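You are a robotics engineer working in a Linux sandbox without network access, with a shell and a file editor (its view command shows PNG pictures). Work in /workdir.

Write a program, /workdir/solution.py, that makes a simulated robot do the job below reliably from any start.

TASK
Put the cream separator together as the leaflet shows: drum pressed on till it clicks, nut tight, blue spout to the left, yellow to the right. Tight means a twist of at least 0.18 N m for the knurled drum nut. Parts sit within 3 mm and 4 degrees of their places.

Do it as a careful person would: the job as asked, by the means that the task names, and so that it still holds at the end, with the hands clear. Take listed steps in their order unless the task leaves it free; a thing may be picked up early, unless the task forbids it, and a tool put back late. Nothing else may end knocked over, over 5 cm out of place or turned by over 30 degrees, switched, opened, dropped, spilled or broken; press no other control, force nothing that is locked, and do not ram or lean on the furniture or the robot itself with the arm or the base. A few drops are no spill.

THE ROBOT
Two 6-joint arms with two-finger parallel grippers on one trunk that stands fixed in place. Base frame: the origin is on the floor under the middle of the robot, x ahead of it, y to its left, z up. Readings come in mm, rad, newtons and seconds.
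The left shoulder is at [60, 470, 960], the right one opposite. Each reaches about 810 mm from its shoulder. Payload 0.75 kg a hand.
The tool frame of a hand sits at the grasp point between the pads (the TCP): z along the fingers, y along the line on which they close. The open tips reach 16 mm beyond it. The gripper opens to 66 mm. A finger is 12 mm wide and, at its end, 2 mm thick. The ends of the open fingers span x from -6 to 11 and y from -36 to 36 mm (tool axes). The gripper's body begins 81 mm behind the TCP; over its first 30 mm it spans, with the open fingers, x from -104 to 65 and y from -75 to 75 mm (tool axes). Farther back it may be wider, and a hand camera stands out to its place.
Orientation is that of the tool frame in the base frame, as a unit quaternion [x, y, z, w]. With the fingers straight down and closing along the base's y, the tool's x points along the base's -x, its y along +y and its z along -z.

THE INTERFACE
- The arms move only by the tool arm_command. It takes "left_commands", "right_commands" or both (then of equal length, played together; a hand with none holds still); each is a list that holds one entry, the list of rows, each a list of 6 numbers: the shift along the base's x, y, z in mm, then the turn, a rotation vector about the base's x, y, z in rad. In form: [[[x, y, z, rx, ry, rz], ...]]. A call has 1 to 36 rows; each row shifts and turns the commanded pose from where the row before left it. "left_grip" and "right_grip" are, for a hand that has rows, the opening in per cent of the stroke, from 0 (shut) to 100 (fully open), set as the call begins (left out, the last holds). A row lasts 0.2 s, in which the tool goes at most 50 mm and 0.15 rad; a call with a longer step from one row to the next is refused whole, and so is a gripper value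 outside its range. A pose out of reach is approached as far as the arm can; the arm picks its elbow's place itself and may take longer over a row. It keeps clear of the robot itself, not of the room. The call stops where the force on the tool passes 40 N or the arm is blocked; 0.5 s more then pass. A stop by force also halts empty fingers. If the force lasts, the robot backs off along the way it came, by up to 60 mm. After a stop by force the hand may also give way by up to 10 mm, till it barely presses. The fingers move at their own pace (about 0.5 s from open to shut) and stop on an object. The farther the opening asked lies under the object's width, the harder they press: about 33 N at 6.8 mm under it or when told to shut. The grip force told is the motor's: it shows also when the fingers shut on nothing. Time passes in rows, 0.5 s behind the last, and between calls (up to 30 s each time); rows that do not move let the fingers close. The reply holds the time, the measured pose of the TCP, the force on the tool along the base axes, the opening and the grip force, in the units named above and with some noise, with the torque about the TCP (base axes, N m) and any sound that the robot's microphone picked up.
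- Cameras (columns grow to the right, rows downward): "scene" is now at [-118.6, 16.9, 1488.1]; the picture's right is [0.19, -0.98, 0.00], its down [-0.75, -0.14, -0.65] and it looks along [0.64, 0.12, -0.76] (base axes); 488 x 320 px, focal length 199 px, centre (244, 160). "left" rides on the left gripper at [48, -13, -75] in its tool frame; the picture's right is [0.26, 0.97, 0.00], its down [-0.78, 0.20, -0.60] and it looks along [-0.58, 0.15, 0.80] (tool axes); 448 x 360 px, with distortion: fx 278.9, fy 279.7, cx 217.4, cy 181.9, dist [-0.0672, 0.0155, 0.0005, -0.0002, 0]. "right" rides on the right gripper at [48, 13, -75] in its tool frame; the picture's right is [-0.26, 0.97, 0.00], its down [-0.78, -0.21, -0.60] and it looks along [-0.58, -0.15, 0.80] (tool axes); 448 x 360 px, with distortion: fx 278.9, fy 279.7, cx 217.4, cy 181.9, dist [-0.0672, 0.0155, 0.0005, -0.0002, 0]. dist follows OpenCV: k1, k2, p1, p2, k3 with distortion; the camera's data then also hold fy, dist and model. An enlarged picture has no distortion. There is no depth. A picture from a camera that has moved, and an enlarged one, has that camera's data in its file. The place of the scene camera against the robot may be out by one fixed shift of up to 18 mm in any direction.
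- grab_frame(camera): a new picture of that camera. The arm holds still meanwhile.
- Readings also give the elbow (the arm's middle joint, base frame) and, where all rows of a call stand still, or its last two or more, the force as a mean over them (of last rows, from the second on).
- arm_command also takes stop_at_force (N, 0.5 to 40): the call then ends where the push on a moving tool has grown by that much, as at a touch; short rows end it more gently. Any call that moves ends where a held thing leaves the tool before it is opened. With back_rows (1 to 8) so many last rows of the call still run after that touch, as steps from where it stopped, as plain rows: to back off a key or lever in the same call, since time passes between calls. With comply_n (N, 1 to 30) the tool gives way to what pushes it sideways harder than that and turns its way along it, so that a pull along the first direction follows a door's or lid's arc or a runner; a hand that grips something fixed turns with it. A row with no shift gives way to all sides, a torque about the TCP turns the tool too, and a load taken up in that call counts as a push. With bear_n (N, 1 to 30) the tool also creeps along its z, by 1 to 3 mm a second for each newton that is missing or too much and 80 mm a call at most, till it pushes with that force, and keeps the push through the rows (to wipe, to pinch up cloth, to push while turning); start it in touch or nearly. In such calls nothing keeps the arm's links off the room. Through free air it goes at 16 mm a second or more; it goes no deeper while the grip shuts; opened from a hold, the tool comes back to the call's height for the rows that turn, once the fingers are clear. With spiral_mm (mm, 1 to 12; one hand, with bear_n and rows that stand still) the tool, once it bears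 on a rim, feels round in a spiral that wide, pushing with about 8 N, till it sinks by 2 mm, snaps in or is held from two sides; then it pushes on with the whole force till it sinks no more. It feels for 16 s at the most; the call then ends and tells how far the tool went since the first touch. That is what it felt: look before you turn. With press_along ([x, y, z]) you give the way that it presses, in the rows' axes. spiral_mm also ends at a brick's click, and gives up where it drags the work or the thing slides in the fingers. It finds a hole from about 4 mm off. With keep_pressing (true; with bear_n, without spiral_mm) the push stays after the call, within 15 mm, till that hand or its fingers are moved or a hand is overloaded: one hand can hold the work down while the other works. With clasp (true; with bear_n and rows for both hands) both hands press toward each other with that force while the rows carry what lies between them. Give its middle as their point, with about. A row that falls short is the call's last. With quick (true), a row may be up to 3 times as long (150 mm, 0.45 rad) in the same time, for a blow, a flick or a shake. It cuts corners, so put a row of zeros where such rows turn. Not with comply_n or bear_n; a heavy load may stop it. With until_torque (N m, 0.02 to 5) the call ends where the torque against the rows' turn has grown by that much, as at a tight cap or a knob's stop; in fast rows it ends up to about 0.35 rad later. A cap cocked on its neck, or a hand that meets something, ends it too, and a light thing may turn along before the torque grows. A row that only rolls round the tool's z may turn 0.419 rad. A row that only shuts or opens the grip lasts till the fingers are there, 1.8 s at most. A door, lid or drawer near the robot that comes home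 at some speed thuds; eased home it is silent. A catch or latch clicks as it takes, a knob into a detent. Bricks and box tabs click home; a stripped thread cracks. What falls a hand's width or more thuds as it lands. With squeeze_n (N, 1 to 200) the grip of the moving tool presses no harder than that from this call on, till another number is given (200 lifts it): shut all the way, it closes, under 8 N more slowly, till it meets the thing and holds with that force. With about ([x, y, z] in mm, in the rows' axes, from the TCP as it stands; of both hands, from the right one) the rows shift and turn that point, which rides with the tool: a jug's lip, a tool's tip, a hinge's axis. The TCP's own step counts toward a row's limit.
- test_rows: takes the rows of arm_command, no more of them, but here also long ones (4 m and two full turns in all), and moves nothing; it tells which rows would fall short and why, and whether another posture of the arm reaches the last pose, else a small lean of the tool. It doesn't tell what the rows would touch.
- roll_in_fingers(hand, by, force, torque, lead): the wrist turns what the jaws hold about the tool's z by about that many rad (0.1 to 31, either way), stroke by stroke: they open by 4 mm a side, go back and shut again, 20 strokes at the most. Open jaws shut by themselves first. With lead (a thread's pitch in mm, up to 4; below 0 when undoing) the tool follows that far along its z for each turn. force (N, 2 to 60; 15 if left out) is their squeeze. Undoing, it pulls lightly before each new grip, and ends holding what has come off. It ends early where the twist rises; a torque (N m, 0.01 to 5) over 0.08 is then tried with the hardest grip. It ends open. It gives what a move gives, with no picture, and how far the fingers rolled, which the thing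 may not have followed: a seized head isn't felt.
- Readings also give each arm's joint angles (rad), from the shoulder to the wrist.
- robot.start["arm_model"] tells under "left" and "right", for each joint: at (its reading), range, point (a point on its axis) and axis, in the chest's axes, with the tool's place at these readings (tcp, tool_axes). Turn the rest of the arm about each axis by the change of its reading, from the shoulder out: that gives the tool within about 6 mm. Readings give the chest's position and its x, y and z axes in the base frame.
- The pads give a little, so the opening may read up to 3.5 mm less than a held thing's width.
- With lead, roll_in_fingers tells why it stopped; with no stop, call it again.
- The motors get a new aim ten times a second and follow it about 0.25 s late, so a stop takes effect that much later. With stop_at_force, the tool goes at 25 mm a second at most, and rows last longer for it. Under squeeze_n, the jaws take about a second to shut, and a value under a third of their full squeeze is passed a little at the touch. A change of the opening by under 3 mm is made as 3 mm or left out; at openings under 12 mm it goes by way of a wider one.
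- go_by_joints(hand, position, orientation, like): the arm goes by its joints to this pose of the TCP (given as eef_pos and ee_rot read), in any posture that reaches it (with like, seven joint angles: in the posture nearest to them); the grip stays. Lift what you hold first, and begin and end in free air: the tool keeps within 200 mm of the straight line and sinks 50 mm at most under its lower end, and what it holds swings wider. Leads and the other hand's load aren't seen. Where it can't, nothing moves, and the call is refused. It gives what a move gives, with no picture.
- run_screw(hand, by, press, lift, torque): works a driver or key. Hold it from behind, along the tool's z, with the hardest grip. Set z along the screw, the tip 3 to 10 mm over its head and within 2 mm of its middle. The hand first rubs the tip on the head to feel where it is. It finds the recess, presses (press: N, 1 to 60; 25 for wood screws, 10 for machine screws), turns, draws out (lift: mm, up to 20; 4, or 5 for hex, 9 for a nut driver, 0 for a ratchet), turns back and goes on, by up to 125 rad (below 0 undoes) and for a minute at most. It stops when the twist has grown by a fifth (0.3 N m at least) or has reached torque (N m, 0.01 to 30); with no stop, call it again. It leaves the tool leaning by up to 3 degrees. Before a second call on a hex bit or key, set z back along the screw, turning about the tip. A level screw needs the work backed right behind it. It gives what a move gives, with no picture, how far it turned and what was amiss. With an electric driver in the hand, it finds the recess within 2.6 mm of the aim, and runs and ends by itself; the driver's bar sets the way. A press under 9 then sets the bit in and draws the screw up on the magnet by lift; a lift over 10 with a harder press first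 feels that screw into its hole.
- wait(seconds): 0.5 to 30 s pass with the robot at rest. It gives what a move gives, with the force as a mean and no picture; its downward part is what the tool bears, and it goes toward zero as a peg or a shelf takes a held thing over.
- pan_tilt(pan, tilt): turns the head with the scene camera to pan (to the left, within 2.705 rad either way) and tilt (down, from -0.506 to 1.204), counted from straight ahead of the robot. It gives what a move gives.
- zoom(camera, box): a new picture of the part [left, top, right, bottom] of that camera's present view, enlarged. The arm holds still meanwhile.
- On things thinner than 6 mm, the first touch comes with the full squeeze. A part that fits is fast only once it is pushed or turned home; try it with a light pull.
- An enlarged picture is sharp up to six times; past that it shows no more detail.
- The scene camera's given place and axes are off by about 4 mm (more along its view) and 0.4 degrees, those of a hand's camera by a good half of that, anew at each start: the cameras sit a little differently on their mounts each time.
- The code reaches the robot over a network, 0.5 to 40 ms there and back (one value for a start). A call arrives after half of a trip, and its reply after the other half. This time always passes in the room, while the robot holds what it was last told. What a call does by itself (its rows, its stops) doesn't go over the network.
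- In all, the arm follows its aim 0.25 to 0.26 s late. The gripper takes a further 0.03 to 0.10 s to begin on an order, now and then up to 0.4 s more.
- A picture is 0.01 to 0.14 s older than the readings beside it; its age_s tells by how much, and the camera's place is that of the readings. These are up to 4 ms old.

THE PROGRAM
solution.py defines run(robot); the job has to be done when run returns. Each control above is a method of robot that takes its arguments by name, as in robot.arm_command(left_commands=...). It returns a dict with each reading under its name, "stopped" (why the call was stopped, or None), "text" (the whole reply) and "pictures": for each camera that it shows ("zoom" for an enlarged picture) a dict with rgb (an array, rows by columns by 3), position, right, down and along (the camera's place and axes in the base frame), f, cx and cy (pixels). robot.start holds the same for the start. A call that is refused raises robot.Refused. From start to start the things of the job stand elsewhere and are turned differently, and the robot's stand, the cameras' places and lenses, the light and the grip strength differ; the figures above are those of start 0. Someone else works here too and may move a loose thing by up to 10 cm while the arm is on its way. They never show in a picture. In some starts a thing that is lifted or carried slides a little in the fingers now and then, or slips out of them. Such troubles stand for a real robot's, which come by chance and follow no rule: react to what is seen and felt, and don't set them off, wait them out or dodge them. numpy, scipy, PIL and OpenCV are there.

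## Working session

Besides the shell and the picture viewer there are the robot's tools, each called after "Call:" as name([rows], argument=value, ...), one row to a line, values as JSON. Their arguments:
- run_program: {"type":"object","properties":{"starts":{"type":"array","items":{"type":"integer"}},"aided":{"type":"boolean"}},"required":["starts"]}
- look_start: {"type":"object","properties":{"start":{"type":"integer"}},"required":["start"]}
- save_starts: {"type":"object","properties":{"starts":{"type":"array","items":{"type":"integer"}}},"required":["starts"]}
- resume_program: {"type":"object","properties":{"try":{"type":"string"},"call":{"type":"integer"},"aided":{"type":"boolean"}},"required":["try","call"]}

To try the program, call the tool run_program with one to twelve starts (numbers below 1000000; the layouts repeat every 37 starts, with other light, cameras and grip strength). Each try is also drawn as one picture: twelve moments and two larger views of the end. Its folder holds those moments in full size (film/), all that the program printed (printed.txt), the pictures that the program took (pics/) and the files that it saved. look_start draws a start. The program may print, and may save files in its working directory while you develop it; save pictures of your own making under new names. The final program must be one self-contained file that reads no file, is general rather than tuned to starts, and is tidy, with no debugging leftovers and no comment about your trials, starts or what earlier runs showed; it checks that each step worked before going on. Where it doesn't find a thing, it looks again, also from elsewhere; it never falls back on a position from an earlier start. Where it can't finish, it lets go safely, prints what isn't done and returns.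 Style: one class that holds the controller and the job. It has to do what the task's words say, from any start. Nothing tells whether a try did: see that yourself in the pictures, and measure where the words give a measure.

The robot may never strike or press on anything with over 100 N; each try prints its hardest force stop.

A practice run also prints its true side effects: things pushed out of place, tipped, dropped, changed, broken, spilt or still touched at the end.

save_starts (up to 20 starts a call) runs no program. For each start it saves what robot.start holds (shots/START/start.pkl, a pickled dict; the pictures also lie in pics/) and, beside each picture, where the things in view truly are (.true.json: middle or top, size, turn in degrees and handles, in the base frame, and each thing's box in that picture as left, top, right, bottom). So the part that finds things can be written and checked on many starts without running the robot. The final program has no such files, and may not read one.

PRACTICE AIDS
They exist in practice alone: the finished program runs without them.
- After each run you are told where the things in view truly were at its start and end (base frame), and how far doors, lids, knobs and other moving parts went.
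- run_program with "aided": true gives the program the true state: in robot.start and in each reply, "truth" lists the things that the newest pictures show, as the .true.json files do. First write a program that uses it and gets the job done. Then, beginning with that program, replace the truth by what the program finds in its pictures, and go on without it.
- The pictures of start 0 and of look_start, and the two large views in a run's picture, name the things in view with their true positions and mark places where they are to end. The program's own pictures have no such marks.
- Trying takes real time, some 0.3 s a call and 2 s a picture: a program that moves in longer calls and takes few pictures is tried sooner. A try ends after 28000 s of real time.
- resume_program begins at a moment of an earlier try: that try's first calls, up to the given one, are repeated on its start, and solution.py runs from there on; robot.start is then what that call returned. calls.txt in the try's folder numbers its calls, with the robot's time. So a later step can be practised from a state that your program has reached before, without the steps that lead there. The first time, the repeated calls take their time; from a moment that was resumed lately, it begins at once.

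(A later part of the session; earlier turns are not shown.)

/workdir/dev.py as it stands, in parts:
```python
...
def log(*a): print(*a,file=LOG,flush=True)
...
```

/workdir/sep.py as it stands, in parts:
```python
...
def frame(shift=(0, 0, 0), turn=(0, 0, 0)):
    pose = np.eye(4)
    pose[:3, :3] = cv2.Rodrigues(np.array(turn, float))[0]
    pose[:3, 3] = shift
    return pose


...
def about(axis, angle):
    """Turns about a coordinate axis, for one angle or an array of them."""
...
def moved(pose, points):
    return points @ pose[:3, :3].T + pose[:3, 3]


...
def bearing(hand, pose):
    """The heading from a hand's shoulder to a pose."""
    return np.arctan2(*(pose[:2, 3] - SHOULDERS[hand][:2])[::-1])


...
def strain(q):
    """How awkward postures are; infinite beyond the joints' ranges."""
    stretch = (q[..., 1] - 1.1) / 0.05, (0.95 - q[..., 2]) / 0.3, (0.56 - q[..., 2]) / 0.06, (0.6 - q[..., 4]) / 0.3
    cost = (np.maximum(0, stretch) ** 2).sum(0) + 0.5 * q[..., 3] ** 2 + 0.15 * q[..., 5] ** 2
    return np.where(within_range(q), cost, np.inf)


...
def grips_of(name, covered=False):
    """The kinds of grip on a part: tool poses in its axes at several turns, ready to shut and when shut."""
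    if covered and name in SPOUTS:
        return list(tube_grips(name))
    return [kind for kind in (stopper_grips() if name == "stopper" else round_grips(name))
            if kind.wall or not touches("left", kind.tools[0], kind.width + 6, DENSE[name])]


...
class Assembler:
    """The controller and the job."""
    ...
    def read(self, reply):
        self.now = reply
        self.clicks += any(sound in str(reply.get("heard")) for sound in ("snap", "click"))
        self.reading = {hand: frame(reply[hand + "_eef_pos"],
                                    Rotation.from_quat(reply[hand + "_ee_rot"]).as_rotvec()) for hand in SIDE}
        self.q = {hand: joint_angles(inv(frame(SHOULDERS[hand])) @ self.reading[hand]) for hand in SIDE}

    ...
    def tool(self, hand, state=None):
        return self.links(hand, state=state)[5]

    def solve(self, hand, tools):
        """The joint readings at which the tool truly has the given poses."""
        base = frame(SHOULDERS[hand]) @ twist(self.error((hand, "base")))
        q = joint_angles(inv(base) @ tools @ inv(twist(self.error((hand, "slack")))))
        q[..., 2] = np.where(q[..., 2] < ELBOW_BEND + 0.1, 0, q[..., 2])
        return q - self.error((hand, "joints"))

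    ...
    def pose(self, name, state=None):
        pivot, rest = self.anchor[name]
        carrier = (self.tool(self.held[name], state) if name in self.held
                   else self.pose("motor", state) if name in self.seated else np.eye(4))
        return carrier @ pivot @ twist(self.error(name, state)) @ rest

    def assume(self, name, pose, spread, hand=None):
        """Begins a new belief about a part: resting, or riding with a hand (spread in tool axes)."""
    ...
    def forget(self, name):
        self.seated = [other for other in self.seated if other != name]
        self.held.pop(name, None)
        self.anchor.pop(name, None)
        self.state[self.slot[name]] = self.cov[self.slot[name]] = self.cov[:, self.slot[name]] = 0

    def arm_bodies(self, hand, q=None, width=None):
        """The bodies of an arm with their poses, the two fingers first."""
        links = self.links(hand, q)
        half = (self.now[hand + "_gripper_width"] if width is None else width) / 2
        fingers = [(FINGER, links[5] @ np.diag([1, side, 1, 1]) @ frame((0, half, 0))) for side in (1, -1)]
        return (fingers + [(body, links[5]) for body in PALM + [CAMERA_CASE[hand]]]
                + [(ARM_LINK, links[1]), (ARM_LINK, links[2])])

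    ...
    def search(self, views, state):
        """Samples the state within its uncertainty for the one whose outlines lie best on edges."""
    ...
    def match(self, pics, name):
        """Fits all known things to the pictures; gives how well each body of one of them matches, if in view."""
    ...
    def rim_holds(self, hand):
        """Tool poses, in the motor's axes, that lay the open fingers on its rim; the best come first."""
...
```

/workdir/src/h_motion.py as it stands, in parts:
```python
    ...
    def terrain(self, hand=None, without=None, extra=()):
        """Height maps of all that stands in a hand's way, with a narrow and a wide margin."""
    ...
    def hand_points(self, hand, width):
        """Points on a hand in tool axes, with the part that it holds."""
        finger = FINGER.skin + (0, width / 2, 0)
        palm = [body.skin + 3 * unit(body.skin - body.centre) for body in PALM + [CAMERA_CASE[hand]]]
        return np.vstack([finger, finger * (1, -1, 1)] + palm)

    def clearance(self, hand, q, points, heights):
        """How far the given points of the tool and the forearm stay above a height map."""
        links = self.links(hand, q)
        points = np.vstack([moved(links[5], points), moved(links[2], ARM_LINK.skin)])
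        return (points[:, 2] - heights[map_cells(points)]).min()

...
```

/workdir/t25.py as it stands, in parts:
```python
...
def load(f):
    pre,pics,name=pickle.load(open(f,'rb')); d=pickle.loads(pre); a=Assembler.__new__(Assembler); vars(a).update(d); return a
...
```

```bash
cd /workdir && awk '/^  28[0-9] |^ 028|^  29[0-4] |^ 029[0-4]|!29/' runs/045_start99/log.txt | cut -c1-170; grep -c "held thing left" runs/04[3-5]_*/log.txt | grep -v ":0"; cat > t47.py <<'E'
from t25 import *
import glob,re
rows=[]
for d in sorted(glob.glob('runs/04[345]_*')):
    try: R={e[0]:e for e in pickle.load(open(d+'/rec.pkl','rb'))}
    except Exception: continue
    L=open(d+'/log.txt').read().split('\n'); a=Assembler.__new__(Assembler); a.clicks=0
    S=[l for l in L if l.startswith('STROKE')]
    if not S: continue
    out=[]
    for i,l in enumerate(L):
        m=re.match(r"  (\d+) drive (.) (\d+)( FAILED)? miss \[(\S+) (\S+) (\S+)\|.*'push': 0, 'learn': False",l)
        if m and int(m.group(3))>4 and any(x.startswith('STROKE') for x in L[i:i+4]):
            n=int(m.group(1)); h='left' if m.group(2)=='l' else 'right'
            a.read(R[n][3]); q1=a.q[h]; a.read(R[n-1][3]); q0=a.q[h]
            out.append((int(m.group(3)),q0[2],q1[2],q0[4],q1[4],float(m.group(5)),float(m.group(6)),float(m.group(7)),bool(m.group(4))))
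    o=np.array(out); hs=[float(re.search(r' h([\d.]+)',s).group(1)) for s in S]
    mot=re.findall(r'motor \[(\S+), (\S+)\] (\S+)',' '.join(S))
    print(d[5:],'L%d'%(int(d.split('start')[1])%37),h[0],'n',len(S),'arc',int(np.median(o[:,0]))*5,'q2 %.2f>%.2f q4 %.2f>%.2f'%tuple(np.median(o[:,1:5],0)),'endz %.1f max %.1f'%(np.median(o[:,7]),o[:,7].max()),'fail',int(o[:,8].sum()),'left',sum('held thing left' in l for l in L),'hend',hs[-1],mot[0] if mot else '',mot[-1] if mot else '')
E
OMP_NUM_THREADS=1 python t47.py | tr -d "'"
```

```text
  280 grip r 46 -> 45.8 f0.1
  281 drive r 16 miss [0.1 -0.1 -2.5|-0.3 0.3 -0.0] F [-11  -4   1] w45.8 
 0282 match nut q0.37 R:dru19,cov26,nut37/70 (0.7 -0.0 172.8 tilt 0.5 -0.1) err[ 0.8 -0.   0.8] tt0
 0285 match nut q0.58 S:nut76/46 L:nut74/101 R:bow38,dru32,cov29,nut24/70 (0.5 0.0 172.2 tilt 0.5 0.1) err[0.6 0.1 0.2] tt0
  286 drive r 1 miss [0.0 0.2 -1.1|0.2 0.1 -0.1] F [13  4 -2] w45.8 
  288 grip r 0 -> 27.6 f7.4
  289 drive r 15 miss [4.1 6.8 5.2|1.4 -0.3 -0.1] F [5 4 1] w24.1 {'push': 0, 'learn': False}
   !290 arm_command stopped in row 1 (right hand): the held thing left the tool; the commanded pose is now the measured one stopped in row 1 (right hand): the held thing 
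  291 grip r 46 -> 46.0 f0.2
  292 drive r 16 miss [-0.5 -1.6 -3.1|-0.8 -0.2 0.2] F [-12  -5   0] w46.0 
 0293 match nut q0.64 R:dru27,nut64/70 (0.5 0.0 172.0 tilt 0.4 0.1) err[0.6 0.  0. ] tt0
  294 drive r 1 miss [-0.5 -0.2 -1.7|-0.5 -0.1 -0.3] F [11  3 -1] w46.0 
runs/043_start104/log.txt:2
runs/043_start70/log.txt:1
runs/043_start79/log.txt:1
runs/043_start83/log.txt:1
runs/044_start120/log.txt:1
runs/044_start91/log.txt:1
runs/045_start76/log.txt:1
runs/045_start80/log.txt:7
runs/045_start81/log.txt:4
runs/045_start82/log.txt:3
runs/045_start85/log.txt:2
runs/045_start86/log.txt:1
runs/045_start89/log.txt:2
runs/045_start99/log.txt:3
043_start102 L28 r n 41 arc 60 q2 0.60>1.43 q4 1.37>0.27 endz 1.0 max 3.4 fail 0 left 0 hend 162.7 (565.0, -75.0, -90) (565.0, -77.0, -90)
043_start103 L29 r n 29 arc 100 q2 0.51>1.69 q4 1.79>0.37 endz 0.2 max 2.9 fail 0 left 0 hend 163.0 (465.0, -75.0, -90) (465.0, -76.0, -90)
043_start104 L30 r n 50 arc 70 q2 0.64>1.83 q4 1.72>0.32 endz -0.7 max 11.4 fail 2 left 2 hend 162.7 (514.0, -124.0, -90) (513.0, -124.0, -90)
043_start70 L33 r n 69 arc 45 q2 0.66>1.53 q4 1.37>0.44 endz -0.7 max 5.3 fail 0 left 1 hend 162.5 (565.0, -75.0, -90) (565.0, -75.0, -90)
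043_start72 L35 r n 36 arc 75 q2 0.53>1.53 q4 1.60>0.38 endz 0.6 max 3.9 fail 0 left 0 hend 162.3 (515.0, -75.0, -90) (516.0, -75.0, -90)
043_start73 L36 r n 28 arc 95 q2 0.65>1.05 q4 1.33>0.95 endz 0.4 max 2.3 fail 0 left 0 hend 163.1 (515.0, -25.0, -90) (516.0, -26.0, -90)
043_start75 L1 r n 40 arc 70 q2 0.70>1.77 q4 1.66>0.31 endz -0.3 max 2.0 fail 0 left 0 hend 162.0 (515.0, -125.0, -90) (514.0, -124.0, -90)
043_start77 L3 r n 28 arc 95 q2 0.67>1.39 q4 1.52>0.68 endz 0.1 max 3.8 fail 0 left 0 hend 162.9 (515.0, -75.0, -90) (516.0, -75.0, -90)
043_start79 L5 r n 42 arc 65 q2 0.53>1.71 q4 1.61>0.36 endz -0.3 max 4.4 fail 1 left 1 hend 162.4 (565.0, -125.0, -90) (566.0, -123.0, -90)
043_start94 L20 r n 66 arc 50 q2 0.53>1.03 q4 1.00>0.37 endz 1.7 max 4.2 fail 0 left 0 hend 162.3 (615.0, -25.0, -90) (616.0, -25.0, -90)
043_start95 L21 r n 35 arc 80 q2 0.48>1.42 q4 1.47>0.41 endz 0.0 max 3.0 fail 0 left 0 hend 162.4 (515.0, -25.0, -90) (516.0, -25.0, -90)
044_start105 L31 r n 29 arc 80 q2 0.54>1.41 q4 1.44>0.40 endz 0.5 max 6.6 fail 0 left 0 hend 162.3 (515.0, -26.0, -90) (516.0, -25.0, -90)
044_start108 L34 r n 28 arc 100 q2 0.54>1.45 q4 1.60>0.62 endz -0.3 max 1.7 fail 0 left 0 hend 162.7 (515.0, -75.0, -90) (515.0, -76.0, -90)
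044_start120 L9 r n 32 arc 95 q2 0.62>1.22 q4 1.40>0.78 endz 0.3 max 10.2 fail 1 left 1 hend 162.4 (515.0, -25.0, -90) (517.0, -27.0, -90)
044_start84 L10 r n 37 arc 75 q2 0.66>1.32 q4 1.32>0.51 endz 0.1 max 2.0 fail 0 left 0 hend 162.2 (515.0, -26.0, -90) (516.0, -25.0, -90)
044_start86 L12 r n 37 arc 75 q2 0.67>1.31 q4 1.31>0.53 endz 1.2 max 2.3 fail 0 left 0 hend 162.3 (515.0, -25.0, -90) (515.0, -24.0, -90)
044_start88 L14 r n 31 arc 80 q2 0.69>1.38 q4 1.34>0.49 endz 1.0 max 3.2 fail 0 left 0 hend 162.5 (515.0, -25.0, -90) (515.0, -25.0, -90)
044_start90 L16 l n 39 arc 75 q2 1.43>0.57 q4 0.35>1.39 endz -0.2 max 0.7 fail 0 left 0 hend 162.9 (565.0, 75.0, -90) (565.0, 74.0, -90)
044_start91 L17 l n 28 arc 90 q2 1.48>0.60 q4 0.52>1.56 endz 1.3 max 3.7 fail 0 left 1 hend 162.0 (514.0, 75.0, -90) (513.0, 75.0, -90)
044_start93 L19 l n 72 arc 45 q2 1.48>0.53 q4 0.43>1.43 endz 1.4 max 2.9 fail 0 left 0 hend 162.7 (565.0, 75.0, -90) (563.0, 75.0, -90)
044_start96 L22 l n 40 arc 75 q2 1.43>0.49 q4 0.35>1.47 endz 1.0 max 2.5 fail 0 left 0 hend 163.1 (515.0, 26.0, -90) (515.0, 26.0, -90)
044_start98 L24 l n 41 arc 80 q2 1.43>0.55 q4 0.39>1.42 endz 0.8 max 2.6 fail 0 left 0 hend 161.9 (515.0, 25.0, -90) (515.0, 26.0, -90)
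044_start99 L25 r n 3 arc 75 q2 0.54>1.77 q4 1.77>0.29 endz -1.8 max -1.8 fail 0 left 0 hend 173.1 (514.0, -124.0, -90) (514.0, -124.0, -90)
045_start74 L0 l n 41 arc 70 q2 1.18>0.61 q4 0.53>1.17 endz 1.2 max 2.7 fail 0 left 0 hend 162.4 (565.0, 25.0, -90) (565.0, 26.0, -90)
045_start76 L2 r n 36 arc 75 q2 0.54>1.27 q4 1.41>0.59 endz 0.6 max 4.7 fail 0 left 1 hend 162.4 (515.0, -26.0, -90) (518.0, -27.0, -90)
045_start78 L4 r n 34 arc 75 q2 0.54>1.35 q4 1.40>0.46 endz 1.2 max 3.4 fail 0 left 0 hend 162.6 (514.0, -25.0, -90) (514.0, -25.0, -90)
045_start80 L6 r n 57 arc 40 q2 0.60>1.43 q4 1.39>0.52 endz 2.2 max 9.9 fail 4 left 7 hend 165.7 (565.0, -75.0, -90) (564.0, -75.0, -89)
045_start81 L7 r n 33 arc 90 q2 0.54>1.38 q4 1.54>0.62 endz 0.1 max 9.8 fail 3 left 4 hend 163.0 (565.0, -125.0, -90) (567.0, -126.0, -90)
045_start82 L8 r n 37 arc 80 q2 0.58>1.46 q4 1.42>0.37 endz 1.0 max 9.6 fail 1 left 3 hend 162.1 (515.0, -25.0, -90) (516.0, -26.0, -90)
045_start85 L11 r n 31 arc 95 q2 0.62>1.23 q4 1.39>0.79 endz 0.5 max 9.5 fail 1 left 2 hend 162.6 (515.0, -25.0, -90) (516.0, -27.0, -90)
045_start86 L12 r n 38 arc 75 q2 0.67>1.32 q4 1.31>0.53 endz 1.1 max 7.1 fail 1 left 1 hend 162.4 (515.0, -25.0, -90) (516.0, -26.0, -90)
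045_start87 L13 r n 30 arc 95 q2 0.68>1.13 q4 1.32>0.86 endz 2.1 max 4.5 fail 0 left 0 hend 162.3 (515.0, -25.0, -90) (516.0, -26.0, -90)
045_start88 L14 r n 33 arc 80 q2 0.71>1.40 q4 1.32>0.48 endz 1.1 max 4.0 fail 0 left 0 hend 162.0 (514.0, -25.0, -90) (515.0, -26.0, -90)
045_start89 L15 r n 41 arc 75 q2 0.73>1.43 q4 1.29>0.38 endz 1.6 max 10.5 fail 1 left 2 hend 162.5 (515.0, -26.0, -90) (516.0, -26.0, -90)
045_start99 L25 r n 41 arc 75 q2 0.54>1.91 q4 1.80>0.45 endz 0.6 max 5.2 fail 0 left 3 hend 162.9 (515.0, -125.0, -90) (520.0, -132.0, -98)
```

```bash
cd /workdir && cat > t48.py <<'E'
from t25 import *
import glob,re
for d in sys.argv[1:]:
    R={e[0]:e for e in pickle.load(open(d+'/rec.pkl','rb'))}
    L=open(d+'/log.txt').read().split('\n'); last=None; c=0
    for i,l in enumerate(L):
        mm=re.match(r' (\d+b*) match nut',l)
        if mm: last=mm.group(1)
        m=re.match(r"  (\d+) drive (.) (\d+)( FAILED)? miss \[(\S+) (\S+) (\S+)\|.*'push': 0, 'learn': False",l)
        if m and int(m.group(3))>4 and any(x.startswith('STROKE') for x in L[i:i+5]):
            n=int(m.group(1)); h='left' if m.group(2)=='l' else 'right'; a=load(f'{d}/ov/{last}.pkl'); N=a.pose('nut'); o=[]
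            for j in (n-3,n-2,n-1,n):
                if 'left_eef_pos' in R[j][3]:
                    a.read(R[j][3]); T=a.tool(h); o.append(moved(inv(T),N[:3,3]+6*UP).round(1).tolist()+[round(T[2,3]-N[2,3],1)])
            print(n,'trim',(a.trim[h]*1000).round().astype(int),*o[-3:],R[n][3][h+'_gripper_width'],m.group(4) or ''); c+=1
            if c>17: break
E
OMP_NUM_THREADS=1 python t48.py runs/045_start99 runs/045_start81 | tr -d ','
```

```text
260 trim [ 1  0 -2  1  3  2] [8.9 -0.6 7.3 np.float64(17.0)] [9.1 -0.2 7.4 np.float64(17.3)] [9.9 -0.7 5.4 np.float64(17.3)] 27.7 
268 trim [-1  4 -9 -1  7  6] [9.3 -0.5 7.8 np.float64(17.6)] [9.5 -0.6 7.8 np.float64(17.7)] [10.2 -1.3 4.6 np.float64(17.2)] 27.8 
278 trim [ -1   8 -12   3   8   7] [9.3 1.5 8.8 np.float64(17.9)] [12.0 1.0 9.8 np.float64(20.8)] [12.5 -1.2 0.8 np.float64(18.0)] 25.7 
289 trim [  1   8 -15   7  10   7] [11.3 0.1 7.9 np.float64(19.5)] [12.7 -0.1 8.4 np.float64(21.0)] [15.3 -1.8 1.4 np.float64(20.8)] 24.1 
301 trim [ 0  1 -2  4  0  1] [3.1 -2.0 4.2 np.float64(10.6)] [8.7 -0.6 7.1 np.float64(16.7)] [9.3 -1.6 2.4 np.float64(15.5)] 27.6 
308 trim [ -1   9 -19  14   5  13] [7.5 -0.2 7.8 np.float64(15.9)] [7.1 -0.2 7.7 np.float64(15.5)] [10.1 -1.6 0.6 np.float64(15.6)] 26.1 
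315 trim [ -1   9 -18  15   5  11] [8.7 0.3 7.6 np.float64(17.0)] [6.7 0.1 6.8 np.float64(14.8)] [8.6 -1.8 2.1 np.float64(14.8)] 27.6 
326 trim [ -1  11 -22  16   6  14] [7.4 -0.7 6.5 np.float64(15.4)] [7.0 -0.0 6.1 np.float64(14.8)] [10.0 -1.5 -0.5 np.float64(15.1)] 26.0 
335 trim [ -1  10 -21  16   5  13] [8.8 -0.3 7.3 np.float64(16.9)] [8.8 0.1 7.2 np.float64(16.9)] [10.0 -1.2 0.8 np.float64(15.6)] 26.1 
346 trim [ -2  10 -20  16   5  12] [7.7 -0.6 6.2 np.float64(15.5)] [7.6 -0.1 6.4 np.float64(15.5)] [11.4 -1.1 -1.0 np.float64(16.3)] 25.4 
360 trim [ -2  15 -32  17   7  19] [9.9 0.6 7.9 np.float64(18.2)] [11.0 0.2 8.2 np.float64(19.4)] [12.4 -1.2 -0.9 np.float64(17.3)] 25.2 
367 trim [ -1  15 -33  16   8  19] [8.2 -0.0 7.2 np.float64(16.3)] [8.4 0.1 7.0 np.float64(16.4)] [11.8 -1.1 -1.2 np.float64(16.5)] 25.4 
379 trim [ -1  16 -34  17   8  18] [9.3 0.9 7.9 np.float64(17.6)] [9.5 0.6 7.9 np.float64(17.8)] [11.6 -1.1 0.3 np.float64(16.9)] 26.0 
386 trim [  0  12 -26  16   6  16] [7.5 -0.4 7.1 np.float64(15.6)] [8.7 0.5 7.5 np.float64(16.9)] [11.0 -1.2 -0.8 np.float64(15.9)] 25.6 
393 trim [ -1  14 -30  16   7  18] [7.5 -0.6 6.0 np.float64(15.2)] [9.0 -0.2 6.8 np.float64(16.9)] [11.4 -1.5 -1.1 np.float64(16.3)] 25.4 
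403 trim [ -1  16 -33  17   8  20] [8.3 -0.2 7.1 np.float64(16.4)] [8.5 0.3 7.2 np.float64(16.6)] [11.6 -1.4 -1.6 np.float64(16.2)] 25.4 
410 trim [  0  18 -37  17   9  22] [9.2 -0.1 7.6 np.float64(17.5)] [7.7 -0.3 6.4 np.float64(15.6)] [11.7 -1.2 -2.1 np.float64(16.1)] 25.4 
419 trim [ 0  3 -4  3  3  3] [5.3 0.5 6.4 np.float64(13.4)] [6.4 0.4 6.7 np.float64(14.5)] [6.2 -1.2 6.0 np.float64(14.1)] 28.3 
298 trim [ -3   2 -13   0  11   5] [7.8 0.2 14.8 np.float64(22.0)] [7.9 -0.0 15.0 np.float64(22.2)] [8.7 0.2 13.3 np.float64(21.6)] 27.8 
306 trim [ -2   6 -18  -1  14   8] [6.9 -1.4 13.5 np.float64(20.4)] [7.3 -0.2 13.5 np.float64(20.7)] [8.5 -0.5 11.5 np.float64(20.1)] 28.4 
318 trim [ -3  10 -22   0  18  12] [5.6 -0.9 12.1 np.float64(18.6)] [5.8 0.0 12.6 np.float64(19.0)] [8.7 -0.5 6.9 np.float64(17.1)] 28.1 
328 trim [ -3  24 -44   3  27  17] [7.2 -0.6 12.7 np.float64(20.0)] [7.3 -0.3 12.9 np.float64(20.3)] [10.4 -0.4 7.6 np.float64(18.7)] 27.8 
341 trim [-1  4 -4  1  4  4] [3.1 -2.6 8.6 np.float64(14.3)] [4.7 -0.6 10.4 np.float64(16.7)] [5.5 -0.2 8.8 np.float64(16.2)] 27.8 
351 trim [ -4  18 -29   6  20  18] [5.0 -0.2 11.4 np.float64(17.6)] [5.0 -0.3 11.6 np.float64(17.7)] [5.8 0.1 10.1 np.float64(17.2)] 27.8 
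359 trim [ -3  11 -22   5  11  10] [5.8 -0.5 12.1 np.float64(18.6)] [4.7 -0.4 10.6 np.float64(16.8)] [6.0 0.2 8.5 np.float64(16.2)] 27.8 
366 trim [ -3  16 -29   5  17  15] [6.8 -0.8 12.5 np.float64(19.6)] [6.7 -0.3 12.4 np.float64(19.5)] [7.8 -0.1 9.3 np.float64(18.2)] 27.8 
374 trim [ -3  16 -31   5  18  14] [6.5 0.3 12.1 np.float64(19.2)] [6.4 0.1 12.2 np.float64(19.2)] [7.5 -0.0 9.4 np.float64(17.9)] 27.8 
383 trim [ -4  16 -31   5  18  13] [7.8 0.1 13.6 np.float64(21.1)] [7.8 0.1 13.6 np.float64(21.1)] [9.9 -0.2 9.0 np.float64(19.4)] 27.8 
390 trim [ -4  19 -36   5  21  13] [7.6 -1.4 12.8 np.float64(20.5)] [7.1 -0.3 12.7 np.float64(20.0)] [9.8 -0.5 7.5 np.float64(18.2)] 27.8 
398 trim [ -5  15 -33   5  17  11] [7.5 0.4 13.8 np.float64(21.1)] [8.8 0.1 15.2 np.float64(23.0)] [10.9 -0.1 9.7 np.float64(20.5)] 27.5 
405 trim [ -4  14 -32   6  14  11] [6.9 -0.0 13.9 np.float64(20.7)] [5.3 -0.1 12.2 np.float64(18.4)] [8.4 -0.1 8.4 np.float64(17.9)] 27.8 
412 trim [ -4  18 -35   5  18  14] [7.1 -1.0 13.4 np.float64(20.5)] [5.6 -0.4 12.0 np.float64(18.4)] [9.2 -0.4 7.4 np.float64(17.7)] 27.8 
419 trim [ -5  20 -39   5  19  13] [7.4 -1.4 12.9 np.float64(20.4)] [7.2 -0.6 13.8 np.float64(20.9)] [10.3 -0.4 8.2 np.float64(19.1)] 27.8 
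426 trim [ -4  20 -39   4  19  13] [7.8 0.1 13.6 np.float64(21.2)] [8.3 -0.0 14.6 np.float64(22.2)] [11.4 -0.3 9.0 np.float64(20.4)] 27.5 
433 trim [ -4  21 -42   5  20  15] [5.9 -0.6 14.0 np.float64(20.1)] [6.0 -0.0 13.9 np.float64(20.1)] [9.7 0.1 8.3 np.float64(18.7)] 27.8 
440 trim [ -4  23 -46   4  22  15] [10.9 0.2 16.4 np.float64(25.3)] [10.8 0.2 16.3 np.float64(25.2)] [18.4 1.6 12.0 np.float64(27.5)] 0.0  FAILED
```

```bash
cd /workdir && cat > t49.py <<'E'
from t25 import *
import glob,re,collections
st=collections.defaultdict(list)
for d in sorted(glob.glob('runs/045_*')):
    L=open(d+'/log.txt').read().split('\n'); t0=t1=10**9
    for l in L:
        m=re.match(r'CHECKPOINT tighten call (\d+)',l)
        if m: t0=int(m.group(1))
        m=re.match(r'CHECKPOINT blu\d+ call (\d+)',l)
        if m: t1=min(t1,int(m.group(1)))
    out=[]
    for f in sorted(glob.glob(d+'/ov/*[0-9].pkl')):
        n=int(f[-8:-4])
        if t0<n<t1: continue
        pre,pics,name=pickle.load(open(f,'rb')); s=pickle.loads(pre)
        for h in SIDE:
            if abs(s['trim'][h][:3]).max()>0.018: out.append(f"{n}{name[:3]}{h[0]}:{s['trim'][h][1]*1e3:.0f},{s['trim'][h][2]*1e3:.0f}@{s['q'][h][2]:.2f}")
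    print(d[5:],len(out),' '.join(out[::max(1,len(out)//12)]))
E
OMP_NUM_THREADS=1 python t49.py
```

```text
045_start74 4 742yelr:6,-20@0.76 748yelr:8,-23@0.74 755yelr:5,-18@0.82 761yelr:5,-18@0.84
045_start76 0 
045_start78 15 933bowr:4,-18@0.75 943bowr:4,-18@0.75 949bowr:4,-18@0.75 955bowr:4,-18@0.75 965bowr:4,-18@0.74 1045stol:-14,19@0.63 1050stol:-14,19@0.63 1055stol:-14,19@0.63 1063stol:-13,21@0.63 1069stol:-13,21@0.73 1075stol:-13,21@0.77 1081stol:-13,21@0.78 1087stol:-13,21@0.77 1093stol:-13,21@0.75 1103stol:-13,20@0.89
045_start80 0 
045_start81 0 
045_start82 52 686blur:5,-21@0.47 778yelr:3,-22@0.93 808char:-0,-20@1.14 841flor:4,-21@1.95 864flor:7,-24@0.99 899flor:8,-23@1.02 923flor:8,-25@1.00 944bowr:9,-23@1.95 964bowr:13,-27@0.69 997stor:11,-29@0.99 1025stor:8,-35@0.70 1049stor:8,-35@0.85 1081yelr:3,-27@1.17
045_start85 0 
045_start86 14 894bowl:2,-20@0.93 928stol:5,-22@0.58 936stol:7,-28@0.59 942stol:7,-28@0.69 948stol:7,-28@0.73 954stol:7,-28@0.74 960stol:7,-28@0.76 966stol:7,-28@0.78 975stol:7,-28@0.64 985blul:5,-24@1.33 988yell:5,-24@1.33 991chal:5,-24@1.33 994bowl:5,-24@1.33 997stol:5,-24@1.33
045_start87 64 680yelr:-18,27@0.72 719yelr:-20,26@1.14 756char:-16,27@1.02 785char:-21,27@0.97 816flor:-19,26@1.99 858bowr:-11,19@1.98 911bowr:-15,21@0.95 944bowr:-16,21@0.95 982bowr:-19,26@0.96 1020stor:-18,33@1.01 1052stor:-11,21@0.91 1114bowr:-12,18@0.95 1154yelr:-17,21@1.24
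045_start88 2 924bowl:1,-20@0.91 935bowl:3,-20@0.93
045_start89 0 
045_start99 2 1144stor:-8,19@1.08 1150stor:-8,18@1.08
```

```bash
cd /workdir && cp -r src old/src_045 && cat > t50.py <<'E'
from t25 import *
import glob,json
a=load('runs/045_start80/ov/0251.pkl'); a.state[:]=0; a.q={h:PARKED[h] for h in SIDE}
for n in list(a.anchor):
    if n not in ('motor','board','drum','cone','cover','nut'): a.forget(n)
def strokes(self,hand,extra=()):
    seat=self.seat('nut'); terrain=self.terrain(hand,without='nut',extra=extra); sw=np.arange(90,-91,-5)
    headings=bearing(hand,seat)+np.radians(sw)
    for kind in grips_of('nut')[4:10]:
        points=self.hand_points(hand,kind.opening)[::3]
        low,high=(self.solve(hand,frame(seat[:3,3]+r*UP)@about(2,headings)@kind.tools[0]) for r in (0,12))
        good=[max(strain(x),strain(y))<4.5 and self.clearance(hand,x,points,terrain.narrow)>0 for x,y in zip(low,high)]
        w=np.where(good,1-(np.maximum(0,0.85-low[:,2])/0.12)**2,-np.inf)
        i,j=max(((i,j) for i in range(len(w)) for j in range(i+7,len(w)+1)),key=lambda e:w[e[0]:e[1]].sum())
        yield w[i:j].sum()-kind.cost,hand,np.degrees(np.arccos(-kind.tools[0][2,2])),sw[i],sw[j-1],low[i,2],low[j-1,2],low[i:j,4].min()
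f=lambda s:'%5.1f %s tilt %.0f sw %d..%d q2 %.2f %.2f q4 %.2f'%(s[0],s[1][0],*s[2:])
for x,y in((465,-75),(515,-25),(515,-75),(515,-125),(565,-25),(565,-75),(565,-125),(615,-25)):
    a.assume('motor',frame((x,y,758)),np.zeros(6)); a.assume('board',frame((x-50,y,758)),np.zeros(6))
    print((x,y),[f(max(strokes(a,h))) for h in SIDE])
    for h in SIDE:
        o=OTHER[h]; res=[]; t=time.time()
        for k,tool in enumerate(a.rim_holds(o)):
            q=a.solve(o,a.pose('motor')@tool)
            cloud=[moved(p,b.skin)+s for b,p in a.arm_bodies(o,q,STROKE) for s in ((8,8,8),(8,-8,8),(-8,8,8),(-8,-8,8))]
            res.append((max(strokes(a,h,cloud)),k,strain(q),np.degrees(np.arccos(-tool[2,2])),np.degrees(np.arctan2(tool[1,2],tool[0,2])-bearing(o,a.pose('motor'))),q[2]))
        for r in res[:2]+sorted(res,reverse=True)[:2]: print('    ',f(r[0]),'hold #%d strain %.1f tilt %.0f swing %.0f q2 %.2f'%r[1:],len(res),'%.0fs'%(time.time()-t))
E
OMP_NUM_THREADS=1 python t50.py
```

```text
(465, -75) [' 15.8 l tilt 52 sw 45..-45 q2 0.73 0.73 q4 0.32', ' 32.3 r tilt 38 sw 80..-80 q2 0.84 0.84 q4 0.51']
      13.8 l tilt 52 sw 30..-45 q2 1.04 0.73 q4 0.32 hold #0 strain 1.0 tilt 50 swing 60 q2 1.39 41 2s
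      -inf l tilt 68 sw 90..60 q2 0.00 0.00 q4 1.37 hold #1 strain 0.9 tilt 45 swing 60 q2 1.37 41 2s
      15.8 l tilt 52 sw 45..-45 q2 0.73 0.73 q4 0.32 hold #27 strain 2.6 tilt 65 swing 30 q2 1.94 41 2s
      15.8 l tilt 52 sw 45..-45 q2 0.73 0.73 q4 0.32 hold #22 strain 2.0 tilt 65 swing 40 q2 1.81 41 2s
      22.1 r tilt 45 sw 85..-30 q2 0.73 1.60 q4 0.29 hold #0 strain 0.9 tilt 55 swing -50 q2 0.88 38 2s
      19.1 r tilt 45 sw 80..-15 q2 0.87 1.69 q4 0.29 hold #1 strain 0.9 tilt 50 swing -50 q2 0.81 38 2s
      29.1 r tilt 45 sw 85..-65 q2 0.73 1.17 q4 0.29 hold #8 strain 1.3 tilt 65 swing -50 q2 0.96 38 2s
      27.4 r tilt 38 sw 80..-55 q2 0.84 1.25 q4 0.51 hold #2 strain 1.1 tilt 60 swing -50 q2 0.92 38 2s
(515, -25) [' 17.5 l tilt 52 sw 45..-45 q2 0.81 0.81 q4 0.30', ' 22.8 r tilt 52 sw 60..-60 q2 0.77 0.77 q4 0.21']
      13.6 l tilt 52 sw 25..-45 q2 1.15 0.81 q4 0.30 hold #0 strain 0.8 tilt 50 swing 60 q2 0.91 44 2s
      16.6 l tilt 52 sw 40..-45 q2 0.92 0.81 q4 0.30 hold #1 strain 1.0 tilt 55 swing 60 q2 0.94 44 2s
      17.5 l tilt 52 sw 45..-45 q2 0.81 0.81 q4 0.30 hold #23 strain 1.7 tilt 65 swing 40 q2 1.47 44 2s
      17.5 l tilt 52 sw 45..-45 q2 0.81 0.81 q4 0.30 hold #19 strain 1.5 tilt 60 swing 40 q2 1.44 44 2s
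      14.3 r tilt 52 sw 60..-15 q2 0.77 1.45 q4 0.21 hold #0 strain 0.8 tilt 50 swing -50 q2 0.88 41 2s
      18.3 r tilt 52 sw 60..-35 q2 0.77 1.27 q4 0.21 hold #1 strain 0.9 tilt 55 swing -50 q2 0.94 41 2s
      22.8 r tilt 52 sw 60..-60 q2 0.77 0.77 q4 0.21 hold #27 strain 3.5 tilt 65 swing -60 q2 0.61 41 2s
      22.8 r tilt 52 sw 60..-60 q2 0.77 0.77 q4 0.21 hold #24 strain 3.4 tilt 60 swing -60 q2 0.57 41 2s
(515, -75) [' 10.1 l tilt 52 sw 30..-30 q2 0.74 0.74 q4 0.42', ' 26.9 r tilt 45 sw 70..-70 q2 0.76 0.76 q4 0.36']
       8.9 l tilt 52 sw 20..-30 q2 0.90 0.74 q4 0.42 hold #0 strain 0.9 tilt 50 swing 60 q2 1.17 39 2s
      -inf l tilt 68 sw 90..60 q2 0.00 0.00 q4 1.36 hold #1 strain 0.8 tilt 45 swing 60 q2 1.14 39 2s
      10.1 l tilt 52 sw 30..-30 q2 0.74 0.74 q4 0.42 hold #27 strain 2.4 tilt 65 swing 30 q2 1.79 39 2s
      10.1 l tilt 52 sw 30..-30 q2 0.74 0.74 q4 0.42 hold #24 strain 2.0 tilt 60 swing 30 q2 1.75 39 2s
      18.5 r tilt 45 sw 70..-25 q2 0.76 1.45 q4 0.36 hold #0 strain 0.9 tilt 55 swing -40 q2 0.88 34 2s
      13.5 r tilt 45 sw 70..0 q2 0.76 1.55 q4 0.36 hold #1 strain 0.9 tilt 50 swing -40 q2 0.80 34 2s
      24.5 r tilt 45 sw 70..-55 q2 0.76 1.09 q4 0.36 hold #22 strain 2.9 tilt 65 swing -50 q2 0.63 34 2s
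      23.5 r tilt 45 sw 70..-50 q2 0.76 1.17 q4 0.36 hold #25 strain 3.5 tilt 60 swing -50 q2 0.56 34 2s
(515, -125) ['  1.5 l tilt 60 sw 15..-15 q2 0.72 0.72 q4 0.35', ' 31.9 r tilt 45 sw 80..-80 q2 0.82 0.82 q4 0.30']
       1.5 l tilt 60 sw 15..-15 q2 0.72 0.72 q4 0.35 hold #0 strain 1.0 tilt 50 swing 60 q2 1.36 41 1s
      -inf l tilt 68 sw 90..60 q2 0.00 0.00 q4 1.34 hold #1 strain 0.8 tilt 45 swing 60 q2 1.34 41 1s
       1.5 l tilt 60 sw 15..-15 q2 0.72 0.72 q4 0.35 hold #33 strain 3.4 tilt 65 swing 20 q2 2.03 41 1s
       1.5 l tilt 60 sw 15..-15 q2 0.72 0.72 q4 0.35 hold #30 strain 3.0 tilt 60 swing 20 q2 1.99 41 1s
      12.7 r tilt 52 sw 80..15 q2 0.84 1.77 q4 0.31 hold #0 strain 0.4 tilt 50 swing -20 q2 0.84 26 2s
      17.0 r tilt 45 sw 80..-5 q2 0.82 1.70 q4 0.30 hold #1 strain 0.6 tilt 55 swing -20 q2 0.95 26 2s
      25.0 r tilt 45 sw 80..-45 q2 0.82 1.43 q4 0.30 hold #23 strain 4.7 tilt 65 swing -40 q2 0.56 26 2s
      23.0 r tilt 45 sw 80..-35 q2 0.82 1.53 q4 0.30 hold #6 strain 1.2 tilt 65 swing -30 q2 0.92 26 2s
(565, -25) [' 10.9 l tilt 52 sw 30..-30 q2 0.77 0.77 q4 0.41', ' 17.4 r tilt 52 sw 45..-45 q2 0.80 0.80 q4 0.30']
       7.3 l tilt 52 sw 10..-30 q2 1.01 0.77 q4 0.41 hold #0 strain 0.8 tilt 50 swing 50 q2 0.87 41 2s
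      10.3 l tilt 52 sw 25..-30 q2 0.86 0.77 q4 0.41 hold #1 strain 0.9 tilt 55 swing 50 q2 0.93 41 2s
      10.9 l tilt 52 sw 30..-30 q2 0.77 0.77 q4 0.41 hold #35 strain 5.7 tilt 55 swing 60 q2 0.49 41 2s
      10.9 l tilt 52 sw 30..-30 q2 0.77 0.77 q4 0.41 hold #31 strain 3.8 tilt 65 swing 60 q2 0.59 41 2s
       8.6 r tilt 52 sw 45..0 q2 0.80 1.27 q4 0.30 hold #0 strain 0.8 tilt 50 swing -40 q2 0.83 36 2s
      13.6 r tilt 52 sw 45..-25 q2 0.80 1.14 q4 0.30 hold #1 strain 0.8 tilt 55 swing -40 q2 0.91 36 2s
      17.4 r tilt 52 sw 45..-45 q2 0.80 0.80 q4 0.30 hold #17 strain 2.5 tilt 60 swing -50 q2 0.61 36 2s
      17.4 r tilt 52 sw 45..-45 q2 0.80 0.80 q4 0.30 hold #15 strain 2.2 tilt 65 swing -50 q2 0.67 36 2s
(565, -75) ['  4.8 l tilt 60 sw 15..-15 q2 0.79 0.79 q4 0.32', ' 21.7 r tilt 52 sw 55..-55 q2 0.86 0.86 q4 0.22']
       4.8 l tilt 60 sw 15..-15 q2 0.79 0.79 q4 0.32 hold #0 strain 0.9 tilt 50 swing 60 q2 0.86 44 2s
       4.8 l tilt 60 sw 15..-15 q2 0.79 0.79 q4 0.32 hold #1 strain 1.0 tilt 55 swing 60 q2 0.90 44 2s
       4.8 l tilt 60 sw 15..-15 q2 0.79 0.79 q4 0.32 hold #36 strain 2.9 tilt 65 swing 20 q2 1.72 44 2s
       4.8 l tilt 60 sw 15..-15 q2 0.79 0.79 q4 0.32 hold #30 strain 2.1 tilt 65 swing 30 q2 1.61 44 2s
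      13.7 r tilt 52 sw 55..-15 q2 0.86 1.42 q4 0.22 hold #0 strain 0.8 tilt 55 swing -30 q2 0.82 28 2s
       6.9 r tilt 68 sw 60..20 q2 0.86 1.55 q4 0.47 hold #1 strain 0.4 tilt 50 swing -20 q2 0.90 28 2s
      19.7 r tilt 52 sw 55..-45 q2 0.86 1.08 q4 0.22 hold #13 strain 2.3 tilt 65 swing -40 q2 0.66 28 2s
      17.7 r tilt 52 sw 55..-35 q2 0.86 1.24 q4 0.22 hold #21 strain 3.3 tilt 60 swing -40 q2 0.57 28 2s
(565, -125) [' -inf l tilt 68 sw 90..60 q2 0.00 0.00 q4 1.33', ' 25.7 r tilt 45 sw 65..-65 q2 0.80 0.80 q4 0.38']
      -inf l tilt 68 sw 90..60 q2 0.00 0.00 q4 1.33 hold #0 strain 0.9 tilt 50 swing 60 q2 1.10 39 1s
      -inf l tilt 68 sw 90..60 q2 0.00 0.00 q4 1.33 hold #1 strain 0.8 tilt 45 swing 60 q2 1.07 39 1s
      -inf l tilt 68 sw 90..60 q2 0.00 0.00 q4 1.33 hold #38 strain 4.6 tilt 60 swing -10 q2 1.88 39 1s
      -inf l tilt 68 sw 90..60 q2 0.00 0.00 q4 1.33 hold #37 strain 4.2 tilt 55 swing -10 q2 1.83 39 1s
      15.9 r tilt 45 sw 65..-15 q2 0.80 1.47 q4 0.38 hold #0 strain 1.2 tilt 60 swing -20 q2 0.73 15 1s
      10.9 r tilt 60 sw 70..10 q2 0.77 1.69 q4 0.22 hold #1 strain 0.8 tilt 55 swing -10 q2 0.76 15 1s
      18.9 r tilt 45 sw 65..-30 q2 0.80 1.36 q4 0.38 hold #14 strain 6.5 tilt 65 swing -30 q2 0.53 15 1s
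      15.9 r tilt 45 sw 65..-15 q2 0.80 1.47 q4 0.38 hold #2 strain 1.3 tilt 65 swing -20 q2 0.83 15 1s
(615, -25) ['  4.6 l tilt 60 sw 15..-15 q2 0.78 0.78 q4 0.32', '  9.6 r tilt 52 sw 25..-25 q2 0.82 0.82 q4 0.43']
       4.6 l tilt 60 sw 15..-15 q2 0.78 0.78 q4 0.32 hold #0 strain 0.9 tilt 55 swing 40 q2 0.87 34 1s
      -inf l tilt 68 sw 90..60 q2 0.00 0.00 q4 1.35 hold #1 strain 0.9 tilt 50 swing 40 q2 0.78 34 1s
       4.6 l tilt 60 sw 15..-15 q2 0.78 0.78 q4 0.32 hold #28 strain 4.5 tilt 60 swing 50 q2 0.53 34 1s
       4.6 l tilt 60 sw 15..-15 q2 0.78 0.78 q4 0.32 hold #25 strain 3.4 tilt 65 swing 50 q2 0.61 34 1s
      -inf r tilt 68 sw 90..60 q2 0.00 0.00 q4 1.36 hold #0 strain 0.4 tilt 50 swing -20 q2 0.89 28 1s
       6.7 r tilt 52 sw 25..-10 q2 0.82 0.97 q4 0.43 hold #1 strain 0.9 tilt 55 swing -30 q2 0.81 28 1s
       9.6 r tilt 52 sw 25..-25 q2 0.82 0.82 q4 0.43 hold #23 strain 3.7 tilt 60 swing -40 q2 0.55 28 1s
       9.6 r tilt 52 sw 25..-25 q2 0.82 0.82 q4 0.43 hold #16 strain 2.4 tilt 65 swing -40 q2 0.65 28 1s
```

```bash
cd /workdir && sed -i 's/round(T\[2,3\]-N\[2,3\],1)/float(round(T[2,3]-N[2,3],1))/; s/c>17/c>27/' t48.py && OMP_NUM_THREADS=1 python t48.py runs/045_start89 | tr -d ','; grep -B12 -m1 "held thing left" runs/045_start89/log.txt | cut -c1-150;  for d in runs/04[345]_*; do grep -m1 STROKE $d/log.txt | sed 's/.*helper//' ; done | tr '\n' ' '
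```

```text
310 trim [-3  0 -7  8  8 -5] [8.9 -1.8 12.2 20.5] [8.6 -0.5 13.0 20.8] [9.2 0.1 11.6 20.4] 27.8 
318 trim [ -5   5 -12   6  12  -1] [7.8 0.8 11.6 19.3] [7.4 0.0 11.7 19.0] [8.5 0.3 9.9 18.8] 27.8 
325 trim [ -5   7 -16   6  14   3] [7.0 -0.6 12.0 18.9] [7.1 -0.5 12.0 19.0] [7.6 -0.6 10.3 18.3] 27.8 
333 trim [ -6  10 -20   6  17   4] [8.8 -1.2 12.6 20.6] [7.7 0.3 12.7 19.8] [9.5 -0.5 9.1 19.1] 27.8 
340 trim [ -6  13 -26   5  19   6] [9.4 -0.0 12.9 21.3] [9.8 0.1 12.3 21.2] [11.1 -0.4 8.6 20.0] 27.8 
348 trim [ -6  14 -29   5  20   7] [7.9 -0.2 11.7 19.4] [6.9 0.2 11.0 18.2] [9.6 -0.1 7.3 18.1] 27.8 
360 trim [ -6  14 -29   5  20   7] [6.3 0.4 10.7 17.5] [7.4 0.2 11.4 18.8] [9.3 -0.5 9.7 19.3] 27.8 
368 trim [ -4   8 -25   3  17   7] [9.1 -0.8 13.0 21.1] [9.0 0.1 13.0 21.0] [11.5 -0.3 9.4 20.8] 27.8 
375 trim [ -4  10 -28   2  17   9] [9.9 1.7 13.1 21.9] [8.6 0.3 12.3 20.4] [10.7 -0.3 9.1 20.1] 27.8 
382 trim [ -5  12 -31   2  19  10] [11.4 0.3 14.8 24.1] [9.7 -0.3 12.7 21.4] [12.2 -0.4 8.9 21.1] 27.8 
389 trim [ -5  14 -32   3  20  10] [8.8 -0.5 12.7 20.6] [8.7 0.1 12.5 20.5] [11.1 -0.7 7.9 19.6] 27.8 
396 trim [ -5  13 -31   3  20   8] [9.2 0.3 12.0 20.6] [10.5 0.3 12.6 22.0] [12.4 -0.8 8.4 21.0] 27.8 
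403 trim [ -5  13 -31   3  20   8] [11.1 1.0 14.6 23.7] [11.5 0.5 14.6 24.0] [15.9 -0.4 9.2 24.3] 25.0 
415 trim [-1 -4  4  1 -4  0] [8.2 -0.4 11.3 19.4] [10.0 0.2 11.8 21.1] [9.7 -0.3 12.8 21.5] 27.8 
422 trim [ -3 -10  15   3  -7   2] [9.1 0.4 13.3 21.3] [9.6 0.1 13.2 21.6] [7.8 -0.4 13.4 20.3] 27.8 
429 trim [-3 -8 12  2 -6  4] [9.3 0.5 13.4 21.6] [9.4 0.4 13.2 21.4] [8.5 -0.4 13.1 20.7] 27.8 
436 trim [-3 -8 11  2 -6  4] [9.4 1.2 13.1 21.5] [7.1 0.3 11.5 18.6] [6.4 -0.5 11.6 18.1] 27.8 
443 trim [-3 -6  7  1 -4  4] [4.9 -0.1 10.1 16.0] [5.0 -0.1 10.8 16.5] [4.6 -0.5 11.3 16.5] 28.2 
453 trim [-2 -8 11  1 -4  4] [7.6 0.7 10.7 18.5] [7.5 0.0 10.5 18.3] [6.3 -0.7 12.8 18.7] 27.8 
460 trim [ -2 -11  16   1  -9   5] [7.5 0.3 12.6 19.6] [7.5 0.2 12.8 19.7] [6.5 -0.4 12.9 19.0] 27.8 
467 trim [-2 -9 13  0 -7  5] [7.6 0.7 11.3 18.9] [7.3 0.2 11.3 18.7] [6.7 -0.6 11.4 18.3] 27.8 
474 trim [-2 -9 13  2 -7  4] [8.7 -0.8 11.9 20.1] [8.5 0.1 11.8 19.9] [8.0 -0.3 12.2 19.8] 27.8 
483 trim [ -3 -12  17   2  -9   2] [7.7 0.2 11.0 18.9] [9.4 0.1 12.0 20.8] [6.9 -0.4 14.0 20.0] 27.8 
492 trim [ -3 -12  16   3  -8   1] [10.9 -0.5 12.9 22.5] [9.6 0.1 12.5 21.2] [8.3 -0.6 13.2 20.6] 27.8 
499 trim [ -3 -10  17   2 -10   3] [9.8 1.3 12.1 21.2] [9.9 0.2 12.2 21.3] [7.3 -0.6 13.8 20.2] 27.8 
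507 trim [-4 -8 13  2 -7  3] [8.8 1.7 12.0 20.3] [7.2 0.0 11.0 18.4] [6.0 -0.5 12.1 18.2] 27.8 
514 trim [ -4 -10  17   3  -7   3] [9.0 1.3 12.6 20.8] [8.7 0.1 11.9 20.1] [6.7 -0.6 12.7 19.0] 27.8 
521 trim [ -4 -10  17   4  -9   3] [7.5 0.5 12.3 19.5] [8.9 0.3 13.4 21.2] [8.4 -0.5 12.8 20.4] 28.2 
  391 grip r 46 -> 45.8 f0.0
STROKE ((0, 15), 8, 0) 0.09 h170.0 rel 46 z934 motor [515.0, -26.0] -90 helper [ 0  1 18] [  5.6  39.9 130.1]
  392 drive r 16 miss [-0.0 0.8 0.2|-0.1 0.1 -0.1] F [-10  -6  -1] w45.8 
 0393 match nut q0.59 R:flo49,dru37,nut59/111 (0.2 -0.1 169.9 tilt -0.5 -0.3) err[ 0.1 -0.2 -0.1] tt0
  395 grip r 0 -> 28.5 f8.8
  396 drive r 15 miss [4.3 2.8 2.4|0.7 0.1 -1.3] F [-6 -7  2] w27.8 {'push': 0, 'learn': False}
  398 grip r 46 -> 45.8 f0.0
STROKE ((0, 15), 8, 0) 0.08 h169.9 rel 348 z933 motor [515.0, -26.0] -90 helper [ 0  0 19] [  5.7  39.7 130.1]
  399 drive r 16 miss [0.6 -0.4 0.5|0.0 -0.1 -0.0] F [-9 -5  0] w45.8 
 0400 match nut q0.61 R:dru42,nut61/109 (0.2 -0.2 169.6 tilt -0.5 -0.3) err[ 0.1 -0.2  0.6] tt0
  402 grip r 0 -> 28.2 f8.0
  403 drive r 15 miss [5.6 3.3 5.8|0.8 -0.4 -1.2] F [-2 -2  2] w25.0 {'push': 0, 'learn': False}
   !404 arm_command stopped in row 1 (right hand): the held thing left the tool; the commanded pose is now the measured one stopped in row 1 (right ha
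 [-5  7 20] [-16.5  37.2 130.5]  [-1  4 20] [  2.5  41.1 131. ]  [ 2 -1 20] [-10.8  37.7 131.5]  [ 1  0 20] [-15.   36.5 130.5]  [-2  3 20] [ -6.3  40.6 131.9]  [-1  2 21] [  8.   40.9 131. ]  [ 0  0 17] [-11.1  38.1 129.9]  [-3  3 20] [ -1.3  41.1 131.6]  [ 2  0 20] [-20.5  35.2 129.4]  [-1  2 19] [-12.1  39.6 130.9]  [-2  2 21] [  4.5  39.6 130.6]  [ 0  1 20] [  5.9  40.  130.5]  [-2  4 22] [  0.4  41.3 132.7]  [-3  4 20] [  6.5  40.5 131.1]  [-1  3 20] [  5.1  40.2 130.2]  [ 1  0 19] [  5.4  39.6 129.9]  [-2  3 19] [  4.7  40.6 130. ]  [ 2  2 18] [-10.  -39.7 130.3]  [ 0  0 18] [ -1.4 -41.8 128.2]  [ 0 -1 18] [-14.2 -37.8 129.2]  [ 2  0 19] [  4.8 -40.1 128.6]  [-4 -4 19] [  4.4 -40.6 129.8]  [ 1  0 20] [-11.3  37.5 130.9]  [-4 -4 20] [ -5.4 -40.8 128.7]  [-5  6 21] [  4.8  40.5 130.2]  [-1  1 20] [  6.5  40.3 130.1]  [ 3 -3 18] [-16.   37.4 129.9]  [-2  3 19] [-12.9  40.4 132.5]  [-1  2 19] [  5.   40.1 129. ]  [-1  4 19] [  5.2  42.1 131.1]  [-3  4 20] [  6.1  40.1 131.2]  [-3  3 19] [  6.   41.2 131.5]  [-1  3 20] [  4.6  40.2 130.5]  [ 0  2 19] [  5.6  40.2 130.3]  [-1  0 18] [-11.1  37.1 130.1] 
```

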